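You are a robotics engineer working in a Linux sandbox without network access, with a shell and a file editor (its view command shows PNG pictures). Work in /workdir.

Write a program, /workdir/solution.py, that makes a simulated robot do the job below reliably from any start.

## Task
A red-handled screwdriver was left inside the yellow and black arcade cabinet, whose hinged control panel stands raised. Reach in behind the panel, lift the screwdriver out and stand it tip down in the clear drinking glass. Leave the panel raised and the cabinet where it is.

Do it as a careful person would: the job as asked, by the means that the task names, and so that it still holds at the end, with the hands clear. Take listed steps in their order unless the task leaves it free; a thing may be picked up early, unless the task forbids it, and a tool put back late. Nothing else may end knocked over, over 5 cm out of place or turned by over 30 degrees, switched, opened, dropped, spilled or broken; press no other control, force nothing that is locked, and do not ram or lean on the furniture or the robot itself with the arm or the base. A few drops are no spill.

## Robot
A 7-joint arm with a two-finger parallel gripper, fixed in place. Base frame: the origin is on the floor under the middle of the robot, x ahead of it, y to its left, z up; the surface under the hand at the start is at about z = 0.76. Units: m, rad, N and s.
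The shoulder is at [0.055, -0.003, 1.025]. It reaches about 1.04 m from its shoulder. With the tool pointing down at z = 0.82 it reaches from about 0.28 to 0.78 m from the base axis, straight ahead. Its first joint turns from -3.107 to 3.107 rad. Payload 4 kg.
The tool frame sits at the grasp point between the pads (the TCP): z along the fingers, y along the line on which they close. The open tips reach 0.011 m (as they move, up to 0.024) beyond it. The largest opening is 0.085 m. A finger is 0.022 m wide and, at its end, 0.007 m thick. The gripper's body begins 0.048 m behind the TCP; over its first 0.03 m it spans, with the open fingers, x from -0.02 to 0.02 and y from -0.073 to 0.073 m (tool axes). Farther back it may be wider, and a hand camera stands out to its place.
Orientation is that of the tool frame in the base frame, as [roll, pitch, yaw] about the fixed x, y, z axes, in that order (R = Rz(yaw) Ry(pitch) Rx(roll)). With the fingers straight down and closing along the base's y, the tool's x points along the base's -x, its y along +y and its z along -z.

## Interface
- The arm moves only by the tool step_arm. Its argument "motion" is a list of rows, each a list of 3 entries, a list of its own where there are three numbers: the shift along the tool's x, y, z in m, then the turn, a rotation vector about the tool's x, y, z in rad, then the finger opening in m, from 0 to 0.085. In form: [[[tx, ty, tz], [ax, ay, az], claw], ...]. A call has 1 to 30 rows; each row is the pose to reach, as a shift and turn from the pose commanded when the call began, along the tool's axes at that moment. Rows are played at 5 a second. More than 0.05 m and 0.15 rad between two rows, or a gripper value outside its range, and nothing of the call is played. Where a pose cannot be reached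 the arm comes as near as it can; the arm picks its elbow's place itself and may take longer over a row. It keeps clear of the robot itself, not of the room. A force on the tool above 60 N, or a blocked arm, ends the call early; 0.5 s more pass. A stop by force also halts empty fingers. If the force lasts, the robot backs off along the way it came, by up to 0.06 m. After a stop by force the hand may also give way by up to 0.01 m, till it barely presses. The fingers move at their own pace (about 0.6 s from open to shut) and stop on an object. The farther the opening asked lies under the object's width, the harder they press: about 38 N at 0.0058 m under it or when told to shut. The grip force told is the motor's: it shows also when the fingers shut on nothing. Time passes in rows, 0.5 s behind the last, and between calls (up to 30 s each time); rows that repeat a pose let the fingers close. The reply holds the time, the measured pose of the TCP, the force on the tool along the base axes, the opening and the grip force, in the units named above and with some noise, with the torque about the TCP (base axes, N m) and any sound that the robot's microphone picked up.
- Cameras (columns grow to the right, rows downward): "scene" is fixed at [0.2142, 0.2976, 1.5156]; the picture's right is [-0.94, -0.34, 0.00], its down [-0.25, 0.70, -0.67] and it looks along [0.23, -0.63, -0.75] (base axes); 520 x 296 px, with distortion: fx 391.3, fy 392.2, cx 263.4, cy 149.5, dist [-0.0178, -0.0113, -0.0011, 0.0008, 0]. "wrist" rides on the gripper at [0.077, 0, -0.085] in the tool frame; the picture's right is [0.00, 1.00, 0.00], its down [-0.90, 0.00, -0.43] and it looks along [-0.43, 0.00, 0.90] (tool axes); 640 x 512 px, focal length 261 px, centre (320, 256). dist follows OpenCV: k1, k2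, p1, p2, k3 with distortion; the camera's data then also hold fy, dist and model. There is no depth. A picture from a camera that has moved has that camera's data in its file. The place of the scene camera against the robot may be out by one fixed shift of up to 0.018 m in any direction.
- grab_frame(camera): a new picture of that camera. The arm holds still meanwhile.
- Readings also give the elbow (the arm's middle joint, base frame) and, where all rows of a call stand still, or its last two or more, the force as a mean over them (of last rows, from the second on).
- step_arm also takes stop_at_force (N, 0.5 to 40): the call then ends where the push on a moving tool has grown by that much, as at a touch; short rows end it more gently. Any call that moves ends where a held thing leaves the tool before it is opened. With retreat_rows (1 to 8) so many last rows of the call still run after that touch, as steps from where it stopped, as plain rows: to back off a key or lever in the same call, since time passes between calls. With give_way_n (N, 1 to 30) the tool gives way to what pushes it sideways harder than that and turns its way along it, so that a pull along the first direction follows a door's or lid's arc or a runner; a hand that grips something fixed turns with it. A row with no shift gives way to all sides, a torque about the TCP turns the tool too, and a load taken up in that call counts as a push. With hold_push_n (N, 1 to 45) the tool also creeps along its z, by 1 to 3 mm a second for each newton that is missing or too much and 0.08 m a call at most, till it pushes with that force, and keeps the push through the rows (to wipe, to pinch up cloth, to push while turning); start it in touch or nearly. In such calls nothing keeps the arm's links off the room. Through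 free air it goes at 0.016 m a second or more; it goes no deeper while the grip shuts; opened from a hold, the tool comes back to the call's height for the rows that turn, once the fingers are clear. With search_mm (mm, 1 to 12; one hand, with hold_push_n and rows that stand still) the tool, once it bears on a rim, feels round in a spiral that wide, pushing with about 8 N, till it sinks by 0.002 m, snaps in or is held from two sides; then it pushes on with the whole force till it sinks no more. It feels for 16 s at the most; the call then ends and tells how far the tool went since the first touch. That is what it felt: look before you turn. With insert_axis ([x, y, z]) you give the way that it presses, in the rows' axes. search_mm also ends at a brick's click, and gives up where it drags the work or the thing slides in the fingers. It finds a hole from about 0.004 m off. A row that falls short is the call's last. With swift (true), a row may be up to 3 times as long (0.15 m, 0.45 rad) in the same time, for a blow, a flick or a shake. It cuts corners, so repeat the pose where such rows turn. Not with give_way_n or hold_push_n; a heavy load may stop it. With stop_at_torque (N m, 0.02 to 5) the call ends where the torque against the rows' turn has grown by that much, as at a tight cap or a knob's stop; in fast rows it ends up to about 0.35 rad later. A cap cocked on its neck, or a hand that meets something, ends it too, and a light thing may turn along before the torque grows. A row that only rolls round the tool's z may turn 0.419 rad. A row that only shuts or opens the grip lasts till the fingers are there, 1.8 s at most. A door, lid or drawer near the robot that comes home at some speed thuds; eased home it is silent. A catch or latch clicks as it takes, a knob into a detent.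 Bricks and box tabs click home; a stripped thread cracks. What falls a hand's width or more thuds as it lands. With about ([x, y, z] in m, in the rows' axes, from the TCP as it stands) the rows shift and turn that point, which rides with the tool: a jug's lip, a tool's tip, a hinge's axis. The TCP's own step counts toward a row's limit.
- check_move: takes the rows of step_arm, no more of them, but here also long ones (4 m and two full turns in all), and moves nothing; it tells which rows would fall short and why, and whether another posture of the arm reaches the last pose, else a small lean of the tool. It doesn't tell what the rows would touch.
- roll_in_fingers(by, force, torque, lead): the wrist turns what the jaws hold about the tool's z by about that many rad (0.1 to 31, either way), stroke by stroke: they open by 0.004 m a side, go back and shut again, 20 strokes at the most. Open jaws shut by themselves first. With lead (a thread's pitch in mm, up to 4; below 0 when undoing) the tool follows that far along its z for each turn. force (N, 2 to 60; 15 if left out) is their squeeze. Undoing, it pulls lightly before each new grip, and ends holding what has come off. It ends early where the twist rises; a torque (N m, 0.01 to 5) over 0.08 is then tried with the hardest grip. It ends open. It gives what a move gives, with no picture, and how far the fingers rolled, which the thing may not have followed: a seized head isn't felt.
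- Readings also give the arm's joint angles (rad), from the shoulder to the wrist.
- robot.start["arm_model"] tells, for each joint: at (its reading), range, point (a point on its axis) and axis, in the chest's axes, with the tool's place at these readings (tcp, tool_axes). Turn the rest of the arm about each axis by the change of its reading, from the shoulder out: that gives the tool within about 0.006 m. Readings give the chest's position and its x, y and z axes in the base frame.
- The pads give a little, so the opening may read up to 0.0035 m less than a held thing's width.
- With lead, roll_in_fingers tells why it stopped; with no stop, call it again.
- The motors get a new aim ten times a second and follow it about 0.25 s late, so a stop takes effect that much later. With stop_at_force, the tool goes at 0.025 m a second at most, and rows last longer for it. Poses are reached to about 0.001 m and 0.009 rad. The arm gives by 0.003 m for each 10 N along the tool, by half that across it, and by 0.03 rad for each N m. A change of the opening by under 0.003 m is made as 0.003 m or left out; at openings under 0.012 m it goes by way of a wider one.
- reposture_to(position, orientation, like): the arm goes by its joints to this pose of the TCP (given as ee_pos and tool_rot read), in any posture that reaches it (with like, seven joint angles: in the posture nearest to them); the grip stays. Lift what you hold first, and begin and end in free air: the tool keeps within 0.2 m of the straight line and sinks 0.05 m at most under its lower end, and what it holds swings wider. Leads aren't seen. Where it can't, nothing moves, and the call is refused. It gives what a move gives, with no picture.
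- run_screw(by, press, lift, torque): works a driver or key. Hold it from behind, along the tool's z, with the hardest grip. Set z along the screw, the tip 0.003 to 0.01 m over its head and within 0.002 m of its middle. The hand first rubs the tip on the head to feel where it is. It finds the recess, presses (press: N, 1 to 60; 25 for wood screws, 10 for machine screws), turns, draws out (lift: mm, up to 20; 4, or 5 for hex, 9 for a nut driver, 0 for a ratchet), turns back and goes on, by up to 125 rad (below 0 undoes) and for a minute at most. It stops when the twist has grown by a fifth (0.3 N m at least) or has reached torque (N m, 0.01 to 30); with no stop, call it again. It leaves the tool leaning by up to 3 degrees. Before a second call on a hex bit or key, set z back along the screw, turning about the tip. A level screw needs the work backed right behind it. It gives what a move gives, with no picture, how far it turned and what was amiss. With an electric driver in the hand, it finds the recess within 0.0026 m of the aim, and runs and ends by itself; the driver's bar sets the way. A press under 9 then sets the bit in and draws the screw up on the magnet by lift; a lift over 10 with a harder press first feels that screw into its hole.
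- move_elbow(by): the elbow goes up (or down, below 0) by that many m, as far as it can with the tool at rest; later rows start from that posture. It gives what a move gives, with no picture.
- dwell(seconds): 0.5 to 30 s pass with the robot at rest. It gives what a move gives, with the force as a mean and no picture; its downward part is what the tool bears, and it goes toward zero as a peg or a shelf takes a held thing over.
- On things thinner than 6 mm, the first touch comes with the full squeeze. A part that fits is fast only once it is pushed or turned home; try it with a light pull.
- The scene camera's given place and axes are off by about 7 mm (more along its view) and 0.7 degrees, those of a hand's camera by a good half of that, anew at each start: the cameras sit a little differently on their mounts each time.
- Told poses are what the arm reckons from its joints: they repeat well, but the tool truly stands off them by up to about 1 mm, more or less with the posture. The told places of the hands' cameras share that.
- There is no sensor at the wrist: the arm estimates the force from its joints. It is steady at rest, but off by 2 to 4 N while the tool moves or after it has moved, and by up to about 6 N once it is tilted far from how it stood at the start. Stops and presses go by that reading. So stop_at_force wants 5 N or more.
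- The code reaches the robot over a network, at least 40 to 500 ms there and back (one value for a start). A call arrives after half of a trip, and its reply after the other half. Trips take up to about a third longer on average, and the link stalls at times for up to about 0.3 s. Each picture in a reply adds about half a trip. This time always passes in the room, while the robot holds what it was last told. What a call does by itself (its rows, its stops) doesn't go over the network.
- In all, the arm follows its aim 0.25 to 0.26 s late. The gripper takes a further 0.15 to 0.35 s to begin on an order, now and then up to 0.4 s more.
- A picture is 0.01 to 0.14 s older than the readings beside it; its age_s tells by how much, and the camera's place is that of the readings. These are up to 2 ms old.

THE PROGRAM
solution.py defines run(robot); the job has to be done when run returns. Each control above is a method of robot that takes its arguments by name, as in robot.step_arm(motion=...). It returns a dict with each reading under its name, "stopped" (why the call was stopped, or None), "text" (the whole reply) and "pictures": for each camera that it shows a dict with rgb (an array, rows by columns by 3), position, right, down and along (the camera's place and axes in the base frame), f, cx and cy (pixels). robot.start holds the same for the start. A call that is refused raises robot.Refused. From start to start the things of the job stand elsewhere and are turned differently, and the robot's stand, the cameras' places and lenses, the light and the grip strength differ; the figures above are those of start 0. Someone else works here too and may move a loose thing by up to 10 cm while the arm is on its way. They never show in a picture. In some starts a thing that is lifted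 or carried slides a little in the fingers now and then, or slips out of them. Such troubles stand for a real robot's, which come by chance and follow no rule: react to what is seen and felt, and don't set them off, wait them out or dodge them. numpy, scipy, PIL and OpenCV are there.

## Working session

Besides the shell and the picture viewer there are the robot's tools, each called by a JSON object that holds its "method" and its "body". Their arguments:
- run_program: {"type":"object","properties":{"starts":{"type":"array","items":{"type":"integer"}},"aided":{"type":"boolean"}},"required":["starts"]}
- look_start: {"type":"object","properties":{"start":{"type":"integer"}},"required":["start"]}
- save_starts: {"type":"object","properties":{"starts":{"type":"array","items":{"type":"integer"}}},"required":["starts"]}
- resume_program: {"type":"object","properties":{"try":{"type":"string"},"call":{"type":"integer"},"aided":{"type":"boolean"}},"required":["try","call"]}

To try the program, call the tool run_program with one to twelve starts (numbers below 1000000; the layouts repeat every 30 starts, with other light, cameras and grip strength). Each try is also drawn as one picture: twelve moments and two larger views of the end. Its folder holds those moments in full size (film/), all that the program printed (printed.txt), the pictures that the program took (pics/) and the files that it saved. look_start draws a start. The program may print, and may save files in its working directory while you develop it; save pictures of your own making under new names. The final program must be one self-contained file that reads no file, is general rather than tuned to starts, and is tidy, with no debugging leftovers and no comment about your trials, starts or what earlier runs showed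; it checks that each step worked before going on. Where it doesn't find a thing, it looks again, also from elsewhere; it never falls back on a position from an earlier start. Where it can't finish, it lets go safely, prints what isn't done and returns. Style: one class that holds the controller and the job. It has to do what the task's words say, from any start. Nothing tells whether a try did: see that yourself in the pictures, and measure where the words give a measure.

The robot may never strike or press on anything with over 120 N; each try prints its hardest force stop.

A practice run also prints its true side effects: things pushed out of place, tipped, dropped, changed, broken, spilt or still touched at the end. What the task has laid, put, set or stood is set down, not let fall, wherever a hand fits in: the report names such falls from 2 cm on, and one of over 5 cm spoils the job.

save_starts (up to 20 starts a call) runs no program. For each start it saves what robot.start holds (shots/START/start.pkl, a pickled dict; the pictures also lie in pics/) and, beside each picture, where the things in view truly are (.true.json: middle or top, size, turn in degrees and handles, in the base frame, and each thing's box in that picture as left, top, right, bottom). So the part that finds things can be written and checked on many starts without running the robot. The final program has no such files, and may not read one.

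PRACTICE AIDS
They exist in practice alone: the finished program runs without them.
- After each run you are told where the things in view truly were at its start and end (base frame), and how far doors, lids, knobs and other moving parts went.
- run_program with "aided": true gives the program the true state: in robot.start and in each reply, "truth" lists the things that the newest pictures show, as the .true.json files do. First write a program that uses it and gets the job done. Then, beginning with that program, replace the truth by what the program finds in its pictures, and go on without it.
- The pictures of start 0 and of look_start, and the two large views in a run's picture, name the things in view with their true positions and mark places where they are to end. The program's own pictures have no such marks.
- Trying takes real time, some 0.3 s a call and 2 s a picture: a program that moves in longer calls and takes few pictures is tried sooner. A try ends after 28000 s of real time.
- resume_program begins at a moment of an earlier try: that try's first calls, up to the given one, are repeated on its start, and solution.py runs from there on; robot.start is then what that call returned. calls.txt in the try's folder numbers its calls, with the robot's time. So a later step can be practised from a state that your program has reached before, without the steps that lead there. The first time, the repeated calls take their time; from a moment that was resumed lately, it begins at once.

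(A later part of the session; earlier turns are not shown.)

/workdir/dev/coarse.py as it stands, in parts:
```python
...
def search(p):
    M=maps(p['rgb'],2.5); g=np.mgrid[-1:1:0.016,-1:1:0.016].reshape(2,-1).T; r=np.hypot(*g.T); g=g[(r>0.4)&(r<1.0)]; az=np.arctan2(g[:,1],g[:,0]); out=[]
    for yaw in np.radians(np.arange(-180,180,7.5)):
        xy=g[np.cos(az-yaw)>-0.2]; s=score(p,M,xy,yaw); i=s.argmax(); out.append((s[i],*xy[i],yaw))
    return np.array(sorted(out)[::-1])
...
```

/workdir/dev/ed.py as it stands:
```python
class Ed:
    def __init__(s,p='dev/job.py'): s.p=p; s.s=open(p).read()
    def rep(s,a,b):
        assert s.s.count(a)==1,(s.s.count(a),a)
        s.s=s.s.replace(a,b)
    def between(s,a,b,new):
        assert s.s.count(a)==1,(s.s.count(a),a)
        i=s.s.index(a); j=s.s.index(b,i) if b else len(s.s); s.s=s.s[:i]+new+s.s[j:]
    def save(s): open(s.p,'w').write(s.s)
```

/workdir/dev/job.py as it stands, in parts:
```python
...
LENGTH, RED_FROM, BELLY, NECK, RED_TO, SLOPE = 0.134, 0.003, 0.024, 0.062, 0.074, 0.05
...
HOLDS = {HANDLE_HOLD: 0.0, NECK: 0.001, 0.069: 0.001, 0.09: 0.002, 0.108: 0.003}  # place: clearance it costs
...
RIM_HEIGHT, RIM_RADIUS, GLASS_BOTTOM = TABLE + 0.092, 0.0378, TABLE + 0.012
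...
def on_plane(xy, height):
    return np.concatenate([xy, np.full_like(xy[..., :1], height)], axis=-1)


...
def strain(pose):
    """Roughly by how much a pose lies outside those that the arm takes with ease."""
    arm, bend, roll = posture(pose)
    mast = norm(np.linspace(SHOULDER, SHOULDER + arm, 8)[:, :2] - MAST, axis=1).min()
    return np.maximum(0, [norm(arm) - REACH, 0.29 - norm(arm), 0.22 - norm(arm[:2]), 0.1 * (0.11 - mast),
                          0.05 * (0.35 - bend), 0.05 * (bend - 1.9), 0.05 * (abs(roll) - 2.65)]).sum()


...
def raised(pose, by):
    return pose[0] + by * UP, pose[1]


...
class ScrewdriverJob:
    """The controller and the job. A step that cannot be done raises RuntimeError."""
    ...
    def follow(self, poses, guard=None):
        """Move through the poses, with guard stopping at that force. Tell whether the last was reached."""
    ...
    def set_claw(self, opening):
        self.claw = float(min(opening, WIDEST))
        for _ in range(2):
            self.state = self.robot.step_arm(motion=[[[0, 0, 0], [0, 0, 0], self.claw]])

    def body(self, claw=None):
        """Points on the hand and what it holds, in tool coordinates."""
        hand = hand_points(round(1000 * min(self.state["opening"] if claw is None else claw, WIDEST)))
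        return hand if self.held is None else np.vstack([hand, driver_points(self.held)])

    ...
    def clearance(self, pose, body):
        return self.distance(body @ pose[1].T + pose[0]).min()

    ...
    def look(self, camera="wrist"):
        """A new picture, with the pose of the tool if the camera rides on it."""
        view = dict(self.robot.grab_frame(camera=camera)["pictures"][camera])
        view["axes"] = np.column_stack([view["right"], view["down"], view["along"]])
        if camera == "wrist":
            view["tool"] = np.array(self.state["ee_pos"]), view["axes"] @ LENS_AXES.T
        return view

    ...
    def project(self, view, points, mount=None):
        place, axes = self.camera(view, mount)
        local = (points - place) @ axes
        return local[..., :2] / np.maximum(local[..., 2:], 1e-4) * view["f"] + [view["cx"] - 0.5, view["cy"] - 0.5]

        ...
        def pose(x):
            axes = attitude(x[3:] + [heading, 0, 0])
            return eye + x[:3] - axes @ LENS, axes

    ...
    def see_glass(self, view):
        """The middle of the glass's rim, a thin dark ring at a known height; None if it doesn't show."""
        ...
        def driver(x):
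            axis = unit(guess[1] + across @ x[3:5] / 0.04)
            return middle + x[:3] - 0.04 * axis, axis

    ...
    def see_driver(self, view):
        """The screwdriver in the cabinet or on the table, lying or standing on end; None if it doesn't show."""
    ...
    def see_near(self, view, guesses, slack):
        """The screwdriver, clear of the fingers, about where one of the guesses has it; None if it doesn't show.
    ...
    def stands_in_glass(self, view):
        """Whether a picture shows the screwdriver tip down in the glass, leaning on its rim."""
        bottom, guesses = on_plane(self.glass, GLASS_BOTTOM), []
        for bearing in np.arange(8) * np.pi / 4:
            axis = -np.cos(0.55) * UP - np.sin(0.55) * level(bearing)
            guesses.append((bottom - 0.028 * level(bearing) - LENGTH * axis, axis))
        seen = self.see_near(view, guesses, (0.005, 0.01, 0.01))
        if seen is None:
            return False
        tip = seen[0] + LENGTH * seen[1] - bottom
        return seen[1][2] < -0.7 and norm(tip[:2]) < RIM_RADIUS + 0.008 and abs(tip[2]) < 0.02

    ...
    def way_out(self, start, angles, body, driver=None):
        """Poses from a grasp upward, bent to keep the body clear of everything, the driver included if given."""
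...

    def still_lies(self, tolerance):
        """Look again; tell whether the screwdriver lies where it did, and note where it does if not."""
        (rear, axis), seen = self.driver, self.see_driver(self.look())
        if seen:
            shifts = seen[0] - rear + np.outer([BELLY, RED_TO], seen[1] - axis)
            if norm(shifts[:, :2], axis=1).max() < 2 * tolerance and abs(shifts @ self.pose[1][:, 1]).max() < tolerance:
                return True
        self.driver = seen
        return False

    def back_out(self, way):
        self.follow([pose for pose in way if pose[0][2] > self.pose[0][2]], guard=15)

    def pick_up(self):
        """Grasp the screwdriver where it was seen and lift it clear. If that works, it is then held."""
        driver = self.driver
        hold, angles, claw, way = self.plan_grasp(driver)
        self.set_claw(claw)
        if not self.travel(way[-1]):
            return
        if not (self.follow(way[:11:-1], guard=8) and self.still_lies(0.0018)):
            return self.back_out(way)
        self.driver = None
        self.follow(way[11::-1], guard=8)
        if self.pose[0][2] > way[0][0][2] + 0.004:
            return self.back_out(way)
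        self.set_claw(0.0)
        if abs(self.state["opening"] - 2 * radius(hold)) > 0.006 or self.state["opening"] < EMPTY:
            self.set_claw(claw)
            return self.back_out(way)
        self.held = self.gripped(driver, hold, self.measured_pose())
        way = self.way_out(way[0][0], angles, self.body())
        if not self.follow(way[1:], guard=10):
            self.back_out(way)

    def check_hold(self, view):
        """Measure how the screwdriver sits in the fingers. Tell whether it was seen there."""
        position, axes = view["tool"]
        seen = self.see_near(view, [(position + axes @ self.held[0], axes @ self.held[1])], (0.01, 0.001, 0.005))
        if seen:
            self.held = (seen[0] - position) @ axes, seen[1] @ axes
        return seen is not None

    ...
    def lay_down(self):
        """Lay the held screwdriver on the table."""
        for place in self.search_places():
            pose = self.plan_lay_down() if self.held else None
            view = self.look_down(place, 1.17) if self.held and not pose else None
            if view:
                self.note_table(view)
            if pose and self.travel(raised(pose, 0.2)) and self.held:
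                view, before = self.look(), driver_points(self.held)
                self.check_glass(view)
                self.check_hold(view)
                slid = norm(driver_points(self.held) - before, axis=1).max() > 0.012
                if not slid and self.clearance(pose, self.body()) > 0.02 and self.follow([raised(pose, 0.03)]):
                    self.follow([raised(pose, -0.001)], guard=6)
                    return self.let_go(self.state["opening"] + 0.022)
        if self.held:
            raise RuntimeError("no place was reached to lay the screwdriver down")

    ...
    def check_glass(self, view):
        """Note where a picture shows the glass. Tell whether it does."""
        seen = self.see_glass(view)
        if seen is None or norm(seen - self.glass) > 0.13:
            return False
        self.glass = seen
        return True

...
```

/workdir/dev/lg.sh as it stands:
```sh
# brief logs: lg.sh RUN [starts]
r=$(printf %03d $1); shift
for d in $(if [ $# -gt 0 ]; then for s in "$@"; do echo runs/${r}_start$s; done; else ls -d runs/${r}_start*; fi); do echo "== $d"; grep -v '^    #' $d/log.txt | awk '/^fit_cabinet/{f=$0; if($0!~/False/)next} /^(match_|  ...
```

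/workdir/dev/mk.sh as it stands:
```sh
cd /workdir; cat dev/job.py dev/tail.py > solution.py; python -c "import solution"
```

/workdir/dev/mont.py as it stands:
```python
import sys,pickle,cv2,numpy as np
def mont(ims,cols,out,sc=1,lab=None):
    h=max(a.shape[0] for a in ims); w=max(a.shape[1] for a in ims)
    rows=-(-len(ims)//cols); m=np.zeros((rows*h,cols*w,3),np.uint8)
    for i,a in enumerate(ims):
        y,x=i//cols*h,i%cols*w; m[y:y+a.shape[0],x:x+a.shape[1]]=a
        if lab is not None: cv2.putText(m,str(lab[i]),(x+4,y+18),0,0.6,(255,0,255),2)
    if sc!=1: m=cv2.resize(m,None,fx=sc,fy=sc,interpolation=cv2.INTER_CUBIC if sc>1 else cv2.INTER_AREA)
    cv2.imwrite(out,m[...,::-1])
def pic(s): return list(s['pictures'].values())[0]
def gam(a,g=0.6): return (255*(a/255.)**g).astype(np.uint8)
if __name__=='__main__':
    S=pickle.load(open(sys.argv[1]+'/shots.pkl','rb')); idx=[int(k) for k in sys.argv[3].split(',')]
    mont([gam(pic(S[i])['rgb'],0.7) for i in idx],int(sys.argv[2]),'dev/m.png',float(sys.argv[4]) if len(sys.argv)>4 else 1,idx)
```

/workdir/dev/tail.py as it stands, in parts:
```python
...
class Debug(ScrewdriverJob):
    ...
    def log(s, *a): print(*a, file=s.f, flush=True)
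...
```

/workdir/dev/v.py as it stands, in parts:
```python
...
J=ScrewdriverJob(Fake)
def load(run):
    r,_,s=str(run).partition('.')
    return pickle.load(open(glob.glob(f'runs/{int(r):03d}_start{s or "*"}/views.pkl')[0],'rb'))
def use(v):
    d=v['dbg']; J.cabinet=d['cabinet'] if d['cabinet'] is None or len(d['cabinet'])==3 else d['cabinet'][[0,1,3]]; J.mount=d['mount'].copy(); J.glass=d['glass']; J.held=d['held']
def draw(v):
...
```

```bash
cd /workdir; python - <<'EOF'
import sys; sys.path.insert(0,'dev')
from ed import Ed
e=Ed()
e.rep('''      (0.223, 1.155), (0.223, 0.8827)], -0.165, 0.165),  # screen and marquee''','''      (0.3, 1.155), (0.3, 0.8827)], -0.165, 0.165),  # screen, marquee and all behind them''')
e.rep('''        way = self.way_out(way[0][0], angles, self.body())
''','''        body = self.body()
        lift = self.way_out(way[0][0], angles, body)
        if min(self.clearance(pose, body) for pose in lift[1:]) > 0:
            way = lift
''')
e.rep("return HOLDS[hold] + awkward + strain(pose) + 2 * max(0, 0.004 - depth) - room","return HOLDS[hold] + awkward + strain(pose) + 2 * max(0, 0.004 - depth, claw - 0.07) - room")
e.save()
EOF
OMP_NUM_THREADS=1 timeout 575 python dev/t17.py 0.12,-0.06 0.04,0.075,0.105
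```

```text
v 0.12         -150         -120          -90          -60          -30            0           30           60           90          120          150
0.040        .            .            X       90:6/ 7 s 3  90:6/ 7 s15  62:1/-8 s54       .            .            .            .            .     
0.075        .       62:3/ 5 s 4  69:6/ 7 s30  62:4/ 6 s16       X       20:2/-6 s38       .            .            .            .            .     
0.105   62:5/ 5 s12  20:3/ 6 s 5  90:3/ 8 s46       X            X            .            .            .            .            .            .     
v -0.06         -150         -120          -90          -60          -30            0           30           60           90          120          150
0.040        .            .            .            X       90:3/ 4 s17  90:5/ 7 s39  62:7/ 8 s25  90:6/ 7 s 3       X            .            .     
0.075        .       20:5/ 8 s 1       .       62:4/ 6 s12  62:5/ 7 s13  62:5/ 7 s40  20:6/ 8 s23  20:6/ 8 s 6  69:7/ 8 s32  20:3/ 6 s27       .     
0.105   69:2/ 3 s19  90:3/ 5 s11       .       20:5/ 7 s21  20:6/ 7 s 8       .       20:3/ 4 s13  20:2/ 3 s16  20:5/ 7 s48  20:6/ 7 s19  20:6/ 7 s11
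```

```bash
cd /workdir; cat > dev/t19.py <<'EOF'
import re,glob,sys,numpy as np
for d in sorted(glob.glob('runs/*')):
    if int(d[5:8])<int(sys.argv[1]): continue
    try: L=open(d+'/log.txt').read().split('\n')
    except FileNotFoundError: continue
    cab=None; out=[]; last=None
    for l in L:
        m=re.match(r'fit_cabinet.*True \[(.*?)\]',l)
        if m: cab=[float(x) for x in m[1].split()]; cab=[cab[0],cab[1],cab[-1]]
        m=re.match(r'see_driver.*\(\[(.*?)\],\[(.*?)\]\)',l)
        if m: last=[np.array(x.split(),float) for x in m.groups()]
        if l.startswith('plan_grasp') and cab and last:
            c,s=np.cos(cab[2]),np.sin(cab[2]); b=last[0][:2]+0.024*last[1][:2]-cab[:2]; u,v=c*b[0]+s*b[1],-s*b[0]+c*b[1]
            t='(%.0f,%.0f,%.0f)'%(1000*u,1000*v,(np.degrees(np.arctan2(last[1][1],last[1][0])-cab[2])+180)%360-180)
            if u>0 and t not in out: out.append(t)
    if len(out)>1: print(d[5:],*out[1:])
EOF
python dev/t19.py 10
```

```text
010_start12 (79,34,-42) (90,39,-48) (10,409,-165) (8,409,-165)
010_start4 (232,471,106)
012_start25 (14,447,74) (17,446,75) (18,447,75) (15,447,74) (17,447,74) (18,446,75)
012_start27 (3,345,79) (2,347,76) (2,347,74) (2,346,77) (21,433,81)
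016_start1 (70,17,-30) (78,25,-37) (80,26,-53) (107,43,-60)
016_start28 (51,69,-64) (48,69,-66) (47,67,-63) (65,39,-39) (94,44,-53) (77,47,-53) (74,36,-50) (91,39,-49)
016_start9 (53,72,-60) (59,57,-54) (102,44,115) (94,41,123) (89,41,120) (90,39,123) (89,44,120) (90,40,118)
017_start10 (17,411,-98)
017_start11 (85,613,74)
017_start13 (8,408,-120)
017_start6 (43,462,61)
018_start14 (61,59,-62)
018_start7 (15,418,60) (20,412,61)
019_start7 (110,510,49)
```

```bash
cd /workdir; sh dev/mk.sh; python dev/mock.py 0 27 2>&1 | tail -12
```

```text
  grasp (0.02, array([-1.844, -0.001,  0.528]), np.float64(0.0432))
  let go at [ 0.4   -0.048  0.891] tip [ 0.389 -0.083  0.772]
The screwdriver stands tip down in the glass.
The cabinet stands in its place with the panel raised.
0 calls 48 max strain 0.023 max q7 2.45 19s
  grasp (0.09, array([ 0.378, -0.042,  0.45 ]), np.float64(0.030761806808015824))
  let go at [0.717 0.02  0.788] tip [ 0.72  -0.034  0.767]
  grasp (0.02, array([-1.587,  0.011,  0.553]), np.float64(0.0432))
  let go at [0.548 0.331 0.891] tip [0.55  0.293 0.772]
The screwdriver stands tip down in the glass.
The cabinet stands in its place with the panel raised.
27 calls 52 max strain 0.023 max q7 2.58 28s
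```

{"method": "run_program", "body": {"starts": [17,19,20,22,23,24,26,29]}}

```text
start 17: the program ran to its end; ended at 366 s after 120 calls; force stops 0; side effects: none; picture: runs/020_start17/film.png
truly, at the start (base frame, m): red nut driver middle [0.661, -0.286, 0.793], turned -90.0 degrees; rinsing glass middle [0.253, -0.234, 0.806], turned 157.0 degrees; microfibre cloth middle [0.353, -0.473, 0.763], its own corners [[0.188, -0.303, 0.763], [0.185, -0.627, 0.764], [0.508, -0.635, 0.765], [0.51, -0.312, 0.767]], 100% lying open
truly, at the end (base frame, m): red nut driver middle [0.252, -0.241, 0.83], turned 55.0 degrees; joystick middle [0.526, -0.305, 0.888], turned to -0.9 degrees (shut 0.0, open -12.0); arcade control panel middle [0.601, -0.351, 0.893], turned to 75.0 degrees (shut 0.0, open 75.0); y button middle [0.61, -0.398, 0.914], slid to -0.0 (shut 0.0, open 0.003); x button middle [0.628, -0.431, 0.918], slid to -0.0 (shut 0.0, open 0.003); a button middle [0.634, -0.429, 0.881], slid to -0.0 (shut 0.0, open 0.003); arcade cabinet middle [0.709, -0.297, 0.959], turned -60.0 degrees; l button middle [0.648, -0.463, 0.91], slid to -0.0 (shut 0.0, open 0.003); coin button middle [0.629, -0.13, 0.875], slid to -0.0 (shut 0.0, open 0.003); screen link lead middle [0.736, -0.086, 0.988]; rinsing glass middle [0.253, -0.234, 0.806], turned 157.0 degrees; microfibre cloth middle [0.353, -0.473, 0.763], its own corners [[0.188, -0.303, 0.763], [0.185, -0.627, 0.764], [0.508, -0.635, 0.765], [0.51, -0.312, 0.767]], 100% lying open; thin white cable middle [0.768, -0.071, 0.865]; speaker cord middle [0.844, -0.517, 1.056]; barrel plug middle [0.669, -0.033, 0.767], turned -139.0 degrees; circuit board middle [0.609, -0.002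, 0.769], turned -38.0 degrees
truly, parts that move: joystick turns from 0 (shut) to -12 (open) degrees: -0.9 at the start, -0.9 to -0.9 on the way, -0.9 at the end; arcade control panel turns from 0 (shut) to 75 (open) degrees: 75 at the start, 75 to 75 on the way, 75 at the end; start button slides from 0 (shut) to 3 (open) mm: -0 at the start, -0 to -0 on the way, -0 at the end; coin button slides from 0 (shut) to 3 (open) mm: -0 at the start, -0 to -0 on the way, -0 at the end; select button slides from 0 (shut) to 3 (open) mm: -0 at the start, -0 to -0 on the way, -0 at the end; y button slides from 0 (shut) to 3 (open) mm: -0 at the start, -0 to -0 on the way, -0 at the end; b button slides from 0 (shut) to 3 (open) mm: -0 at the start, -0 to -0 on the way, -0 at the end; x button slides from 0 (shut) to 3 (open) mm: -0 at the start, -0 to -0 on the way, -0 at the end
The screwdriver stands tip down in the glass.
The cabinet stands in its place with the panel raised.

start 19: the program ran to its end; ended at 298 s after 92 calls; force stops 0; side effects: none; picture: runs/020_start19/film.png
truly, at the start (base frame, m): red nut driver middle [0.661, -0.236, 0.793], turned -90.0 degrees; beaker top [0.329, -0.175, 0.772], turned -111.0 degrees; microfibre cloth middle [0.352, -0.423, 0.763], its own corners [[0.188, -0.253, 0.763], [0.185, -0.577, 0.764], [0.508, -0.585, 0.765], [0.51, -0.262, 0.767]], 100% lying open; joystick middle [0.526, -0.255, 0.888], turned to -0.9 degrees (shut 0.0, open -12.0); rinsing glass middle [0.329, -0.175, 0.806], turned -111.0 degrees; arcade control panel middle [0.601, -0.301, 0.893], turned to 75.0 degrees (shut 0.0, open 75.0); b button middle [0.616, -0.346, 0.876], slid to -0.0 (shut 0.0, open 0.003);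 a button middle [0.634, -0.379, 0.881], slid to -0.0 (shut 0.0, open 0.003); r button middle [0.654, -0.412, 0.872], slid to -0.0 (shut 0.0, open 0.003); start button middle [0.596, -0.276, 0.811], slid to -0.0 (shut 0.0, open 0.003); select button middle [0.625, -0.325, 0.811], slid to -0.0 (shut 0.0, open 0.003)
truly, at the end (base frame, m): red nut driver middle [0.331, -0.183, 0.83], turned -48.0 degrees; joystick middle [0.526, -0.255, 0.888], turned to -0.9 degrees (shut 0.0, open -12.0); arcade control panel middle [0.601, -0.301, 0.893], turned to 75.0 degrees (shut 0.0, open 75.0); y button middle [0.609, -0.348, 0.914], slid to -0.0 (shut 0.0, open 0.003); x button middle [0.628, -0.381, 0.918], slid to -0.0 (shut 0.0, open 0.003); a button middle [0.634, -0.379, 0.881], slid to -0.0 (shut 0.0, open 0.003); l button middle [0.648, -0.413, 0.91], slid to -0.0 (shut 0.0, open 0.003); arcade cabinet middle [0.709, -0.247, 0.959], turned -60.0 degrees; coin button middle [0.629, -0.08, 0.875], slid to -0.0 (shut 0.0, open 0.003); screen link lead middle [0.736, -0.036, 0.988]; rinsing glass middle [0.329, -0.175, 0.806], turned -111.0 degrees; microfibre cloth middle [0.352, -0.423, 0.763], its own corners [[0.188, -0.253, 0.763], [0.185, -0.577, 0.764], [0.508, -0.585, 0.765], [0.51, -0.262, 0.767]], 100% lying open; thin white cable middle [0.768, -0.021, 0.865]; speaker cord middle [0.844, -0.467, 1.056]; barrel plug middle [0.669, 0.017, 0.767], turned -139.0 degrees; circuit board middle [0.609, 0.048, 0.769], turned -38.0 degrees
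truly, parts that move: joystick turns from 0 (shut) to -12 (open) degrees: -0.9 at the start, -0.9 to -0.9 on the way, -0.9 at the end; arcade control panel turns from 0 (shut) to 75 (open) degrees: 75 at the start, 75 to 75 on the way, 75 at the end; b button slides from 0 (shut) to 3 (open) mm: -0 at the start, -0 to -0 on the way, -0 at the end; a button slides from 0 (shut) to 3 (open) mm: -0 at the start, -0 to -0 on the way, -0 at the end; r button slides from 0 (shut) to 3 (open) mm: -0 at the start, -0 to -0 on the way, -0 at the end; start button slides from 0 (shut) to 3 (open) mm: -0 at the start, -0 to -0 on the way, -0 at the end; select button slides from 0 (shut) to 3 (open) mm: -0 at the start, -0 to -0 on the way, -0 at the end; coin button slides from 0 (shut) to 3 (open) mm: -0 at the start, -0 to -0 on the way, -0 at the end
The screwdriver stands tip down in the glass.
The cabinet stands in its place with the panel raised.

start 20: the program ran to its end; ended at 197 s after 68 calls; force stops 0; side effects: none; picture: runs/020_start20/film.png
truly, at the start (base frame, m): red nut driver middle [0.711, -0.186, 0.793], turned -90.0 degrees; beaker top [0.357, -0.001, 0.772], turned -60.0 degrees; microfibre cloth middle [0.403, -0.373, 0.763], its own corners [[0.238, -0.203, 0.763], [0.235, -0.527, 0.764], [0.558, -0.535, 0.765], [0.56, -0.213, 0.767]], 100% lying open; joystick middle [0.576, -0.205, 0.888], turned to -0.9 degrees (shut 0.0, open -12.0); y button middle [0.659, -0.298, 0.914], slid to -0.0 (shut 0.0, open 0.003); arcade control panel middle [0.651, -0.251, 0.893], turned to 75.0 degrees (shut 0.0, open 75.0); x button middle [0.678, -0.331, 0.918], slid to -0.0 (shut 0.0, open 0.003); b button middle [0.666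, -0.296, 0.876], slid to -0.0 (shut 0.0, open 0.003); a button middle [0.684, -0.329, 0.881], slid to -0.0 (shut 0.0, open 0.003); l button middle [0.698, -0.363, 0.91], slid to -0.0 (shut 0.0, open 0.003); rinsing glass middle [0.357, -0.001, 0.806], turned -60.0 degrees
truly, at the end (base frame, m): red nut driver middle [0.36, -0.007, 0.83], turned 22.0 degrees; beaker top [0.357, -0.001, 0.772], turned -60.0 degrees; joystick middle [0.576, -0.205, 0.888], turned to -0.9 degrees (shut 0.0, open -12.0); arcade control panel middle [0.651, -0.251, 0.893], turned to 75.0 degrees (shut 0.0, open 75.0); y button middle [0.659, -0.298, 0.914], slid to -0.0 (shut 0.0, open 0.003); x button middle [0.678, -0.331, 0.918], slid to -0.0 (shut 0.0, open 0.003); a button middle [0.684, -0.329, 0.881], slid to -0.0 (shut 0.0, open 0.003); l button middle [0.698, -0.363, 0.91], slid to -0.0 (shut 0.0, open 0.003); arcade cabinet middle [0.759, -0.197, 0.959], turned -60.0 degrees; coin button middle [0.679, -0.03, 0.875], slid to -0.0 (shut 0.0, open 0.003); arcade service door middle [0.849, -0.147, 0.962], turned to 0.0 degrees (shut 0.0, open 100.0); screen link lead middle [0.786, 0.014, 0.988]; microfibre cloth middle [0.403, -0.373, 0.763], its own corners [[0.238, -0.203, 0.763], [0.235, -0.527, 0.764], [0.558, -0.535, 0.765], [0.56, -0.213, 0.767]], 100% lying open; rinsing glass middle [0.357, -0.001, 0.806], turned -60.0 degrees; thin white cable middle [0.818, 0.029, 0.865]; speaker cord middle [0.894, -0.417, 1.056]
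truly, parts that move: joystick turns from 0 (shut) to -12 (open) degrees: -0.9 at the start, -0.9 to -0.9 on the way, -0.9 at the end; y button slides from 0 (shut) to 3 (open) mm: -0 at the start, -0 to -0 on the way, -0 at the end; arcade control panel turns from 0 (shut) to 75 (open) degrees: 75 at the start, 75 to 75 on the way, 75 at the end; x button slides from 0 (shut) to 3 (open) mm: -0 at the start, -0 to -0 on the way, -0 at the end; b button slides from 0 (shut) to 3 (open) mm: -0 at the start, -0 to -0 on the way, -0 at the end; a button slides from 0 (shut) to 3 (open) mm: -0 at the start, -0 to -0 on the way, -0 at the end; l button slides from 0 (shut) to 3 (open) mm: -0 at the start, -0 to -0 on the way, -0 at the end; start button slides from 0 (shut) to 3 (open) mm: -0 at the start, -0 to -0 on the way, -0 at the end
The screwdriver stands tip down in the glass.
The cabinet stands in its place with the panel raised.

start 22: the program ran to its end; ended at 201 s after 70 calls; force stops 0; side effects: none; picture: runs/020_start22/film.png
truly, at the start (base frame, m): red nut driver middle [0.661, -0.186, 0.793], turned -90.0 degrees; beaker top [0.411, -0.071, 0.772], turned 104.0 degrees; nippers handle middle [0.553, 0.167, 0.767], turned to -0.0 degrees (shut 0.0, open 14.0); blue nippers middle [0.582, 0.158, 0.767], turned -129.0 degrees; board supply cord middle [0.672, 0.329, 0.774]; circuit board middle [0.609, 0.098, 0.769], turned -38.0 degrees; video plug middle [0.641, 0.125, 0.768], turned -38.0 degrees; inline switch box middle [0.675, 0.171, 0.768], turned 23.0 degrees; board power lead middle [0.68, 0.154, 0.777]; board power plug middle [0.652, 0.109, 0.767], turned -38.0 degrees; coin button middle [0.629, -0.03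, 0.875], slid to -0.0 (shut 0.0, open 0.003); arcade power cord middle [0.742, 0.229, 0.777]; blue-tied video cable middle [0.75, 0.228, 0.776], turned 176.0 degrees; barrel plug middle [0.669, 0.067, 0.767], turned -139.0 degrees; thin white cable middle [0.768, 0.029, 0.865]; white jack plug middle [0.761, 0.158, 0.768], turned 171.0 degrees
truly, at the end (base frame, m): red nut driver middle [0.416, -0.077, 0.83], turned 35.0 degrees; joystick middle [0.526, -0.205, 0.888], turned to -0.9 degrees (shut 0.0, open -12.0); arcade control panel middle [0.601, -0.251, 0.893], turned to 75.0 degrees (shut 0.0, open 75.0); y button middle [0.609, -0.298, 0.914], slid to -0.0 (shut 0.0, open 0.003); x button middle [0.628, -0.331, 0.918], slid to -0.0 (shut 0.0, open 0.003); b button middle [0.616, -0.296, 0.876], slid to -0.0 (shut 0.0, open 0.003); a button middle [0.634, -0.329, 0.881], slid to -0.0 (shut 0.0, open 0.003); l button middle [0.648, -0.363, 0.91], slid to -0.0 (shut 0.0, open 0.003); arcade cabinet middle [0.709, -0.197, 0.959], turned -60.0 degrees; rinsing glass middle [0.411, -0.071, 0.806], turned 104.0 degrees; microfibre cloth middle [0.353, -0.373, 0.763], its own corners [[0.188, -0.203, 0.763], [0.185, -0.527, 0.764], [0.508, -0.535, 0.765], [0.51, -0.212, 0.767]], 100% lying open; barrel plug middle [0.669, 0.067, 0.767], turned -139.0 degrees; circuit board middle [0.609, 0.098, 0.769], turned -38.0 degrees; usb extension cable middle [0.683, -0.477, 0.769], turned 149.0 degrees
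truly, parts that move: nippers handle turns from 0 (shut) to 14 (open) degrees: -0 at the start, -0 to -0 on the way, -0 at the end; coin button slides from 0 (shut) to 3 (open) mm: -0 at the start, -0 to -0 on the way, -0 at the end; joystick turns from 0 (shut) to -12 (open) degrees: -0.9 at the start, -0.9 to -0.9 on the way, -0.9 at the end; arcade control panel turns from 0 (shut) to 75 (open) degrees: 75 at the start, 75 to 75 on the way, 75 at the end; y button slides from 0 (shut) to 3 (open) mm: -0 at the start, -0 to -0 on the way, -0 at the end; x button slides from 0 (shut) to 3 (open) mm: -0 at the start, -0 to -0 on the way, -0 at the end; b button slides from 0 (shut) to 3 (open) mm: -0 at the start, -0 to -0 on the way, -0 at the end; a button slides from 0 (shut) to 3 (open) mm: -0 at the start, -0 to -0 on the way, -0 at the end
The screwdriver stands tip down in the glass.
The cabinet stands in its place with the panel raised.

start 23: the program ran to its end; ended at 216 s after 68 calls; force stops 0; side effects: none; picture: runs/020_start23/film.png
truly, at the start (base frame, m): red nut driver middle [0.661, -0.286, 0.793], turned -90.0 degrees; beaker top [0.339, -0.19, 0.772], turned 82.0 degrees; coin button middle [0.629, -0.13, 0.875], slid to -0.0 (shut 0.0, open 0.003); joystick middle [0.526, -0.305, 0.888], turned to -0.9 degrees (shut 0.0, open -12.0); screen link lead middle [0.736, -0.086, 0.988]; rinsing glass middle [0.339, -0.19, 0.806], turned 82.0 degrees; arcade control panel middle [0.601, -0.351, 0.893], turned to 75.0 degrees (shut 0.0, open 75.0); circuit board middle [0.609, -0.002, 0.769], turned -38.0 degrees; blue nippers middle [0.582, 0.058, 0.767], turned -129.0 degrees; nippers handle middle [0.553,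 0.067, 0.767], turned to -0.0 degrees (shut 0.0, open 14.0); arcade cabinet middle [0.709, -0.297, 0.959], turned -60.0 degrees; y button middle [0.609, -0.398, 0.914], slid to -0.0 (shut 0.0, open 0.003); barrel plug middle [0.669, -0.033, 0.767], turned -139.0 degrees; video plug middle [0.641, 0.025, 0.768], turned -38.0 degrees; thin white cable middle [0.768, -0.071, 0.865]; board power plug middle [0.652, 0.009, 0.767], turned -38.0 degrees
truly, at the end (base frame, m): red nut driver middle [0.338, -0.197, 0.829], turned 9.0 degrees; joystick middle [0.526, -0.305, 0.888], turned to -0.9 degrees (shut 0.0, open -12.0); arcade control panel middle [0.601, -0.351, 0.893], turned to 75.0 degrees (shut 0.0, open 75.0); y button middle [0.609, -0.398, 0.914], slid to -0.0 (shut 0.0, open 0.003); x button middle [0.628, -0.431, 0.918], slid to -0.0 (shut 0.0, open 0.003); a button middle [0.634, -0.429, 0.881], slid to -0.0 (shut 0.0, open 0.003); arcade cabinet middle [0.709, -0.297, 0.959], turned -60.0 degrees; l button middle [0.648, -0.463, 0.91], slid to -0.0 (shut 0.0, open 0.003); coin button middle [0.629, -0.13, 0.875], slid to -0.0 (shut 0.0, open 0.003); screen link lead middle [0.736, -0.086, 0.988]; rinsing glass middle [0.339, -0.19, 0.806], turned 82.0 degrees; microfibre cloth middle [0.352, -0.473, 0.763], its own corners [[0.187, -0.303, 0.763], [0.185, -0.627, 0.764], [0.508, -0.635, 0.765], [0.51, -0.312, 0.767]], 100% lying open; thin white cable middle [0.768, -0.071, 0.865]; speaker cord middle [0.844, -0.517, 1.056]; barrel plug middle [0.669, -0.033, 0.767], turned -139.0 degrees; circuit board middle [0.609, -0.002, 0.769], turned -38.0 degrees
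truly, parts that move: coin button slides from 0 (shut) to 3 (open) mm: -0 at the start, -0 to -0 on the way, -0 at the end; joystick turns from 0 (shut) to -12 (open) degrees: -0.9 at the start, -0.9 to -0.9 on the way, -0.9 at the end; arcade control panel turns from 0 (shut) to 75 (open) degrees: 75 at the start, 75 to 75 on the way, 75 at the end; nippers handle turns from 0 (shut) to 14 (open) degrees: -0 at the start, -0 to -0 on the way, -0 at the end; y button slides from 0 (shut) to 3 (open) mm: -0 at the start, -0 to -0 on the way, -0 at the end; b button slides from 0 (shut) to 3 (open) mm: -0 at the start, -0 to -0 on the way, -0 at the end; x button slides from 0 (shut) to 3 (open) mm: -0 at the start, -0 to -0 on the way, -0 at the end; a button slides from 0 (shut) to 3 (open) mm: -0 at the start, -0 to -0 on the way, -0 at the end
The screwdriver stands tip down in the glass.
The cabinet stands in its place with the panel raised.

start 24: the program ran to its end; ended at 189 s after 68 calls; force stops 0; side effects: none; picture: runs/020_start24/film.png
truly, at the start (base frame, m): red nut driver middle [0.661, -0.186, 0.793], turned -90.0 degrees; beaker top [0.288, -0.094, 0.772], turned 2.0 degrees; joystick middle [0.526, -0.205, 0.888], turned to -0.9 degrees (shut 0.0, open -12.0); arcade control panel middle [0.601, -0.251, 0.893], turned to 75.0 degrees (shut 0.0, open 75.0); coin button middle [0.629, -0.03, 0.875], slid to -0.0 (shut 0.0, open 0.003); rinsing glass middle [0.288, -0.094, 0.806], turned 2.0 degrees; arcade cabinet middle [0.709, -0.197, 0.959], turned -60.0 degrees; select button middle [0.625, -0.275, 0.811], slid to -0.0 (shut 0.0, open 0.003); screen link lead middle [0.736, 0.014, 0.988]; microfibre cloth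 middle [0.353, -0.373, 0.763], its own corners [[0.188, -0.203, 0.763], [0.185, -0.527, 0.764], [0.508, -0.535, 0.765], [0.51, -0.212, 0.767]], 100% lying open; circuit board middle [0.609, 0.098, 0.769], turned -38.0 degrees; thin white cable middle [0.768, 0.029, 0.865]; barrel plug middle [0.669, 0.067, 0.767], turned -139.0 degrees
truly, at the end (base frame, m): red nut driver middle [0.289, -0.087, 0.83], turned -154.0 degrees; joystick middle [0.526, -0.205, 0.888], turned to -0.9 degrees (shut 0.0, open -12.0); arcade control panel middle [0.601, -0.251, 0.893], turned to 75.0 degrees (shut 0.0, open 75.0); y button middle [0.609, -0.298, 0.914], slid to -0.0 (shut 0.0, open 0.003); x button middle [0.628, -0.331, 0.918], slid to -0.0 (shut 0.0, open 0.003); b button middle [0.616, -0.296, 0.876], slid to -0.0 (shut 0.0, open 0.003); a button middle [0.634, -0.329, 0.881], slid to -0.0 (shut 0.0, open 0.003); l button middle [0.648, -0.363, 0.91], slid to -0.0 (shut 0.0, open 0.003); arcade cabinet middle [0.709, -0.197, 0.959], turned -60.0 degrees; coin button middle [0.629, -0.03, 0.875], slid to -0.0 (shut 0.0, open 0.003); screen link lead middle [0.736, 0.014, 0.988]; rinsing glass middle [0.288, -0.094, 0.806], turned 2.0 degrees; microfibre cloth middle [0.353, -0.373, 0.763], its own corners [[0.188, -0.203, 0.763], [0.185, -0.527, 0.764], [0.508, -0.535, 0.765], [0.51, -0.212, 0.767]], 100% lying open; thin white cable middle [0.768, 0.029, 0.865]; speaker cord middle [0.844, -0.417, 1.056]; barrel plug middle [0.669, 0.067, 0.767], turned -139.0 degrees
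truly, parts that move: joystick turns from 0 (shut) to -12 (open) degrees: -0.9 at the start, -0.9 to -0.9 on the way, -0.9 at the end; arcade control panel turns from 0 (shut) to 75 (open) degrees: 75 at the start, 75 to 75 on the way, 75 at the end; coin button slides from 0 (shut) to 3 (open) mm: -0 at the start, -0 to -0 on the way, -0 at the end; select button slides from 0 (shut) to 3 (open) mm: -0 at the start, -0 to -0 on the way, -0 at the end; y button slides from 0 (shut) to 3 (open) mm: -0 at the start, -0 to -0 on the way, -0 at the end; x button slides from 0 (shut) to 3 (open) mm: -0 at the start, -0 to -0 on the way, -0 at the end; b button slides from 0 (shut) to 3 (open) mm: -0 at the start, -0 to -0 on the way, -0 at the end; a button slides from 0 (shut) to 3 (open) mm: -0 at the start, -0 to -0 on the way, -0 at the end
The screwdriver stands tip down in the glass.
The cabinet stands in its place with the panel raised.

start 26: the program ran to its end; ended at 201 s after 68 calls; force stops 0; side effects: none; picture: runs/020_start26/film.png
truly, at the start (base frame, m): red nut driver middle [0.661, -0.286, 0.793], turned -90.0 degrees; beaker top [0.315, -0.124, 0.772], turned 52.0 degrees; joystick middle [0.526, -0.305, 0.888], turned to -0.9 degrees (shut 0.0, open -12.0); rinsing glass middle [0.315, -0.124, 0.806], turned 52.0 degrees; arcade control panel middle [0.601, -0.351, 0.893], turned to 75.0 degrees (shut 0.0, open 75.0); coin button middle [0.629, -0.13, 0.875], slid to -0.0 (shut 0.0, open 0.003); start button middle [0.596, -0.326, 0.811], slid to -0.0 (shut 0.0, open 0.003); b button middle [0.616, -0.396, 0.876], slid to -0.0 (shut 0.0, open 0.003); microfibre cloth middle [0.352, -0.473, 0.763], its own corners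 [[0.187, -0.303, 0.763], [0.185, -0.627, 0.764], [0.508, -0.635, 0.765], [0.51, -0.312, 0.767]], 100% lying open; select button middle [0.625, -0.375, 0.811], slid to -0.0 (shut 0.0, open 0.003); arcade cabinet middle [0.709, -0.297, 0.959], turned -60.0 degrees; circuit board middle [0.609, -0.002, 0.769], turned -38.0 degrees; screen link lead middle [0.736, -0.086, 0.988]; blue nippers middle [0.582, 0.058, 0.767], turned -129.0 degrees; nippers handle middle [0.553, 0.067, 0.767], turned to -0.0 degrees (shut 0.0, open 14.0); barrel plug middle [0.669, -0.033, 0.767], turned -139.0 degrees
truly, at the end (base frame, m): red nut driver middle [0.313, -0.131, 0.829], turned 45.0 degrees; joystick middle [0.526, -0.305, 0.888], turned to -0.9 degrees (shut 0.0, open -12.0); arcade control panel middle [0.601, -0.351, 0.893], turned to 75.0 degrees (shut 0.0, open 75.0); y button middle [0.609, -0.398, 0.914], slid to -0.0 (shut 0.0, open 0.003); x button middle [0.628, -0.431, 0.918], slid to -0.0 (shut 0.0, open 0.003); a button middle [0.634, -0.429, 0.881], slid to -0.0 (shut 0.0, open 0.003); arcade cabinet middle [0.709, -0.297, 0.959], turned -60.0 degrees; l button middle [0.648, -0.463, 0.91], slid to -0.0 (shut 0.0, open 0.003); coin button middle [0.629, -0.13, 0.875], slid to -0.0 (shut 0.0, open 0.003); screen link lead middle [0.736, -0.086, 0.988]; rinsing glass middle [0.315, -0.124, 0.806], turned 52.0 degrees; microfibre cloth middle [0.352, -0.473, 0.763], its own corners [[0.187, -0.303, 0.763], [0.185, -0.627, 0.764], [0.508, -0.635, 0.765], [0.51, -0.312, 0.767]], 100% lying open; thin white cable middle [0.768, -0.071, 0.865]; speaker cord middle [0.844, -0.517, 1.056]; barrel plug middle [0.669, -0.033, 0.767], turned -139.0 degrees; circuit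 board middle [0.609, -0.002, 0.769], turned -38.0 degrees
truly, parts that move: joystick turns from 0 (shut) to -12 (open) degrees: -0.9 at the start, -0.9 to -0.9 on the way, -0.9 at the end; arcade control panel turns from 0 (shut) to 75 (open) degrees: 75 at the start, 75 to 75 on the way, 75 at the end; coin button slides from 0 (shut) to 3 (open) mm: -0 at the start, -0 to -0 on the way, -0 at the end; start button slides from 0 (shut) to 3 (open) mm: -0 at the start, -0 to -0 on the way, -0 at the end; b button slides from 0 (shut) to 3 (open) mm: -0 at the start, -0 to -0 on the way, -0 at the end; select button slides from 0 (shut) to 3 (open) mm: -0 at the start, -0 to -0 on the way, -0 at the end; nippers handle turns from 0 (shut) to 14 (open) degrees: -0 at the start, -0 to -0 on the way, -0 at the end; y button slides from 0 (shut) to 3 (open) mm: -0 at the start, -0 to -0 on the way, -0 at the end
The screwdriver stands tip down in the glass.
The cabinet stands in its place with the panel raised.

start 29: the program ran to its end; ended at 293 s after 98 calls; force stops 0; side effects: none; picture: runs/020_start29/film.png
truly, at the start (base frame, m): red nut driver middle [0.661, -0.186, 0.793], turned -90.0 degrees; beaker top [0.41, -0.084, 0.772], turned -91.0 degrees; microfibre cloth middle [0.353, -0.373, 0.763], its own corners [[0.188, -0.203, 0.763], [0.185, -0.527, 0.764], [0.508, -0.535, 0.765], [0.51, -0.212, 0.767]], 100% lying open; joystick middle [0.526, -0.205, 0.888], turned to -0.9 degrees (shut 0.0, open -12.0); arcade control panel middle [0.601, -0.251, 0.893], turned to 75.0 degrees (shut 0.0, open 75.0); b button middle [0.616, -0.296, 0.876], slid to -0.0 (shut 0.0, open 0.003); rinsing glass middle [0.41, -0.084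, 0.806], turned -91.0 degrees; a button middle [0.634, -0.329, 0.881], slid to -0.0 (shut 0.0, open 0.003); r button middle [0.654, -0.362, 0.872], slid to -0.0 (shut 0.0, open 0.003); start button middle [0.596, -0.226, 0.811], slid to -0.0 (shut 0.0, open 0.003); select button middle [0.625, -0.275, 0.811], slid to -0.0 (shut 0.0, open 0.003)
truly, at the end (base frame, m): red nut driver middle [0.41, -0.091, 0.829], turned 53.0 degrees; rinsing glass middle [0.41, -0.084, 0.806], turned -91.0 degrees; joystick middle [0.526, -0.205, 0.888], turned to -0.9 degrees (shut 0.0, open -12.0); microfibre cloth middle [0.353, -0.373, 0.763], its own corners [[0.188, -0.203, 0.763], [0.185, -0.527, 0.764], [0.508, -0.535, 0.765], [0.51, -0.212, 0.767]], 100% lying open
truly, parts that move: joystick turns from 0 (shut) to -12 (open) degrees: -0.9 at the start, -0.9 to -0.9 on the way, -0.9 at the end; arcade control panel turns from 0 (shut) to 75 (open) degrees: 75 at the start, 75 to 75 on the way, 75 at the end; b button slides from 0 (shut) to 3 (open) mm: -0 at the start, -0 to -0 on the way, -0 at the end; a button slides from 0 (shut) to 3 (open) mm: -0 at the start, -0 to -0 on the way, -0 at the end; r button slides from 0 (shut) to 3 (open) mm: -0 at the start, -0 to -0 on the way, -0 at the end; start button slides from 0 (shut) to 3 (open) mm: -0 at the start, -0 to -0 on the way, -0 at the end; select button slides from 0 (shut) to 3 (open) mm: -0 at the start, -0 to -0 on the way, -0 at the end; coin button slides from 0 (shut) to 3 (open) mm: -0 at the start, -0 to -0 on the way, -0 at the end
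Not done: the screwdriver was not found.
```

```bash
cd /workdir; W=150 sh dev/lg.sh 20 29 | sed -n '/lower_tip/,$p' | head -14; grep -n "stands_in_glass" -B6 runs/020_start29/log.txt | grep "look\|see_near\|stands"; for s in 17 19; do W=110 sh dev/lg.sh 20 $s | grep -v "see_glass\|check_hold\|plan_lay\|see_driver\|lay_down\|back_out\|still_lies (0.0018) -> True" | tail -n +4; done
```

```text
lower_tip (R) -> True  8.4s
lay_down () -> None  0.0s
see_glass (V16) -> [0.4109 -0.0846]  0.1s
stands_in_glass (V16) -> False  1.6s
see_driver (V17) -> None  0.7s
see_driver (V18) -> None  0.8s
see_driver (V19) -> None  0.9s
see_driver (V20) -> ([0.6170 0.1227 0.7738],[0.6042 0.7951 -0.0524]) centre [0.6575 0.1759 0.7703] 1.1s
see_driver (V21) -> None  0.4s
see_driver (V22) -> None  0.5s
see_driver (V23) -> None  0.7s
see_driver (V24) -> None  0.0s
see_driver (V25) -> None  0.4s
see_driver (V26) -> ([0.6124 0.1289 0.7738],[0.6649 0.7451 -0.0515]) centre [0.6570 0.1788 0.7704] 1.0s
105-  look V16 wrist #65 None 
107-see_near () -> ([0.4113 -0.1254 0.9070],[-0.0049 0.5142 -0.8576]) centre [0.4110 -0.0909 0.8496] 1.6s
108:stands_in_glass (V16) -> False  1.6s
plan_grasp () -> (0.0690,[-0.5351 0.1272 0.0421],0.0354,[28])  30.0s
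!! STOP stopped in row 9: the held thing left the tool; the commanded pose is now the measured one | t: 102.2 
pick_up () -> None held None 68.8s
plan_grasp () -> (0.0200,[-0.5405 0.1686 -0.1490],0.0342,[28])  17.0s
pick_up () -> None held ([-0.0199 0.0000 0.0200],[0.9943 0.0000 -0.1062]) 58.1s
plan_grasp () -> (0.0200,[1.6153 -0.0005 0.5301],0.0432,[21])  0.3s
pick_up () -> None held ([-0.0168 0.0000 0.0072],[0.8379 0.0000 0.5458]) 22.7s
!! STOP stopped in row 9: the held thing left the tool; the commanded pose is now the measured one | t: 287.8 
travel (([0.2407 -0.2685 1.0013],R)) -> False  2.2s
plan_grasp () -> (0.0200,[1.5893 -0.0037 0.5625],0.0432,[21])  0.2s
pick_up () -> None held ([-0.0164 -0.0000 0.0064],[0.8201 0.0000 0.5723]) 22.6s
lower_tip (R) -> True  9.2s
stands_in_glass (V28) -> True  1.5s
check_cabinet () -> None  6.0s
plan_grasp () -> (0.0690,[-0.5440 0.1265 0.0371],0.0354,[28])  22.3s
!! STOP stopped in row 5: the held thing left the tool; the commanded pose is now the measured one | t: 101.5 
pick_up () -> None held None 58.8s
plan_grasp () -> (0.0690,[-0.5842 -0.0901 0.2544],0.0255,[28])  10.7s
!! STOP stopped in row 5: the held thing left the tool; the commanded pose is now the measured one | t: 148.4 
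pick_up () -> None held None 50.6s
plan_grasp () -> (0.0690,[-0.6333 -0.1044 0.2399],0.0253,[28])  9.6s
pick_up () -> None held ([-0.0665 0.0000 -0.0003],[0.9586 -0.0000 0.2849]) 45.8s
!! STOP stopped in row 2: the force on the tool changed by as much as was asked; the commanded pose now lies o
plan_grasp () -> (0.0200,[1.5946 0.0012 0.5469],0.0432,[21])  0.2s
pick_up () -> None held ([-0.0162 -0.0000 0.0059],[0.8275 0.0000 0.5614]) 22.6s
!! STOP stopped in row 3: the force on the tool changed by as much as was asked; the commanded pose now lies o
lower_tip (R) -> True  7.9s
stands_in_glass (V20) -> True  1.7s
check_cabinet () -> None  5.0s
```

```bash
cd /workdir; cat > dev/t20.py <<'EOF'
import sys,re; sys.path.insert(0,'dev')
from v import *
ims=[]
for d in sorted(glob.glob('runs/0[12]*')):
    if int(d[5:8])<17: continue
    m=re.search(r'stands_in_glass \(V(\d+)\) -> '+('' if 'start29' in d else 'True'),open(d+'/log.txt').read())
    if not m: continue
    v=pickle.load(open(d+'/views.pkl','rb'))[int(m[1])]; use(v); J.glass=J.see_glass(v); got=[]
    J.see_near=lambda *a:(got.append(ScrewdriverJob.see_near(J,*a)),got[-1])[1]
    ok=J.stands_in_glass(v); s=got[0]; tip=s[0]+LENGTH*s[1]-on_plane(J.glass,GLASS_BOTTOM)
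    print(d[5:],ok,'tip r %.0f z %.0f lean %.0f'%(1000*norm(tip[:2]),1000*tip[2],np.degrees(np.arccos(-s[1][2]))),end=' | ')
    if d[-2:] in('29','26','23','17'):
        c=J.project(v,on_plane(J.glass,RIM_HEIGHT)).astype(int); ims.append(cv2.resize(draw(v)[c[1]-60:c[1]+60,c[0]-70:c[0]+70],None,fx=2,fy=2))
mont(ims,4,'dev/m.png',1)
EOF
python dev/t20.py
```

```text
017_start10 True tip r 27 z 12 lean 31 | 017_start11 True tip r 26 z 18 lean 30 | 017_start13 True tip r 27 z 13 lean 30 | 017_start25 True tip r 30 z -1 lean 34 | 017_start3 True tip r 28 z 19 lean 31 | 017_start6 True tip r 28 z 19 lean 30 | 018_start14 True tip r 26 z 16 lean 30 | 018_start15 True tip r 28 z 18 lean 30 | 018_start16 True tip r 30 z 2 lean 33 | 018_start18 True tip r 27 z 12 lean 30 | 018_start21 True tip r 27 z 10 lean 31 | 018_start5 True tip r 29 z -1 lean 34 | 019_start7 True tip r 27 z 18 lean 31 | 020_start17 True tip r 28 z 16 lean 31 | 020_start19 True tip r 29 z -0 lean 33 | 020_start20 True tip r 28 z -2 lean 32 | 020_start22 True tip r 30 z 14 lean 33 | 020_start23 True tip r 28 z 4 lean 32 | 020_start24 True tip r 29 z 1 lean 33 | 020_start26 True tip r 27 z 17 lean 30 | 020_start29 False tip r 28 z 20 lean 31 | 
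```

View /workdir/dev/m.png

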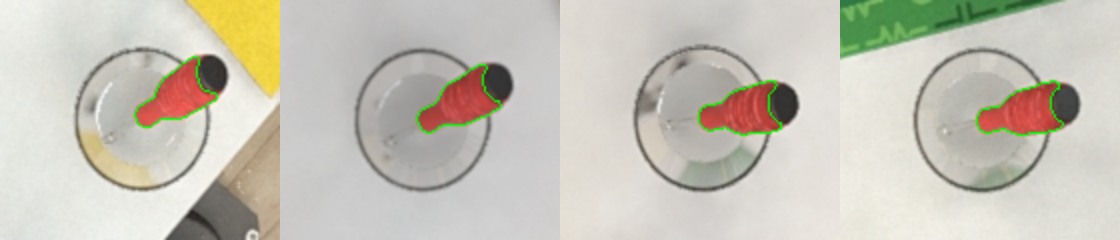

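```bash
cd /workdir; python - <<'EOF'
import sys; sys.path.insert(0,'dev')
from ed import Ed
e=Ed()
e.rep("and abs(tip[2]) < 0.02","and -0.02 < tip[2] < 0.05")
e.rep('''    def still_lies(self, tolerance):
        """Look again; tell whether the screwdriver lies where it did, and note where it does if not."""
        (rear, axis), seen = self.driver, self.see_driver(self.look())
        if seen:
            shifts = seen[0] - rear + np.outer([BELLY, RED_TO], seen[1] - axis)
            if norm(shifts[:, :2], axis=1).max() < 2 * tolerance and abs(shifts @ self.pose[1][:, 1]).max() < tolerance:
                return True
        self.driver = seen
        return False
''','''    def unchanged(self, grasp):
        """Look again. Tell whether the screwdriver lies where it did and the glass leaves room for the grasp."""
        view = self.look()
        self.check_glass(view)
        (rear, axis), self.driver = self.driver, self.see_driver(view)
        if self.driver is None or self.clearance(grasp, self.body()) < 0:
            return False
        shifts = self.driver[0] - rear + np.outer([BELLY, RED_TO], self.driver[1] - axis)
        return norm(shifts[:, :2], axis=1).max() < 0.0036 and abs(shifts @ grasp[1][:, 1]).max() < 0.0018
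''')
e.rep("self.still_lies(0.0018)","self.unchanged(way[0])")
e.between("        body = self.body()\n        lift =","    def check_hold",'''        body = self.body()
        lift = self.way_out(way[0][0], angles, body)
        if min(self.clearance(pose, body) for pose in lift[1:]) < 0:
            lift = way
        if self.follow(lift[1:], guard=10):
            return
        if self.held and self.state["stopped"]:  # caught on something: put it back
            self.follow([pose for pose in lift[::-1] if pose[0][2] < self.pose[0][2]], guard=8)
            self.held, lift = None, way
            self.set_claw(claw)
        self.back_out(lift)

''')
e.rep("self.follow([raised(pose, 0.03)]):","self.follow([raised(pose, 0.03)], guard=8):")
e.save()
s=open('dev/tail.py').read().replace("still_lies","unchanged"); open('dev/tail.py','w').write(s)
EOF
sed -n '/def pick_up/,/def check_hold/p' dev/job.py; grep "way_out\|plan_grasp" runs/020_start20/log.txt | cut -c1-150
```

```text
    def pick_up(self):
        """Grasp the screwdriver where it was seen and lift it clear. If that works, it is then held."""
        driver = self.driver
        hold, angles, claw, way = self.plan_grasp(driver)
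        self.set_claw(claw)
        if not self.travel(way[-1]):
            return
        if not (self.follow(way[:11:-1], guard=8) and self.unchanged(way[0])):
            return self.back_out(way)
        self.driver = None
        self.follow(way[11::-1], guard=8)
        if self.pose[0][2] > way[0][0][2] + 0.004:
            return self.back_out(way)
        self.set_claw(0.0)
        if abs(self.state["opening"] - 2 * radius(hold)) > 0.006 or self.state["opening"] < EMPTY:
            self.set_claw(claw)
            return self.back_out(way)
        self.held = self.gripped(driver, hold, self.measured_pose())
        body = self.body()
        lift = self.way_out(way[0][0], angles, body)
        if min(self.clearance(pose, body) for pose in lift[1:]) < 0:
            lift = way
        if self.follow(lift[1:], guard=10):
            return
        if self.held and self.state["stopped"]:  # caught on something: put it back
            self.follow([pose for pose in lift[::-1] if pose[0][2] < self.pose[0][2]], guard=8)
            self.held, lift = None, way
            self.set_claw(claw)
        self.back_out(lift)

    def check_hold(self, view):
way_out  -> [28] gaps [5.6, 6.9, 8.6, 10.2, 11.6, 15.0, 17.7, 18.4] 1.8s
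plan_grasp () -> (0.0690,[-0.5456 0.1290 0.0375],0.0354,[28])  20.0s
way_out  -> [28] gaps [5.6, 7.1, 8.8, 10.4, 12.2, 15.6, 18.6, 19.8] 0.9s
way_out  -> [21] gaps [42.1, 42.0, 43.3, 46.8, 52.0, 60.0, 60.0, 60.0] 0.1s
plan_grasp () -> (0.0200,[1.8337 -0.0308 0.5394],0.0432,[21])  0.3s
way_out  -> [21] gaps [45.5, 45.5, 45.8, 48.0, 52.1, 60.0, 60.0, 60.0] 0.0s
```

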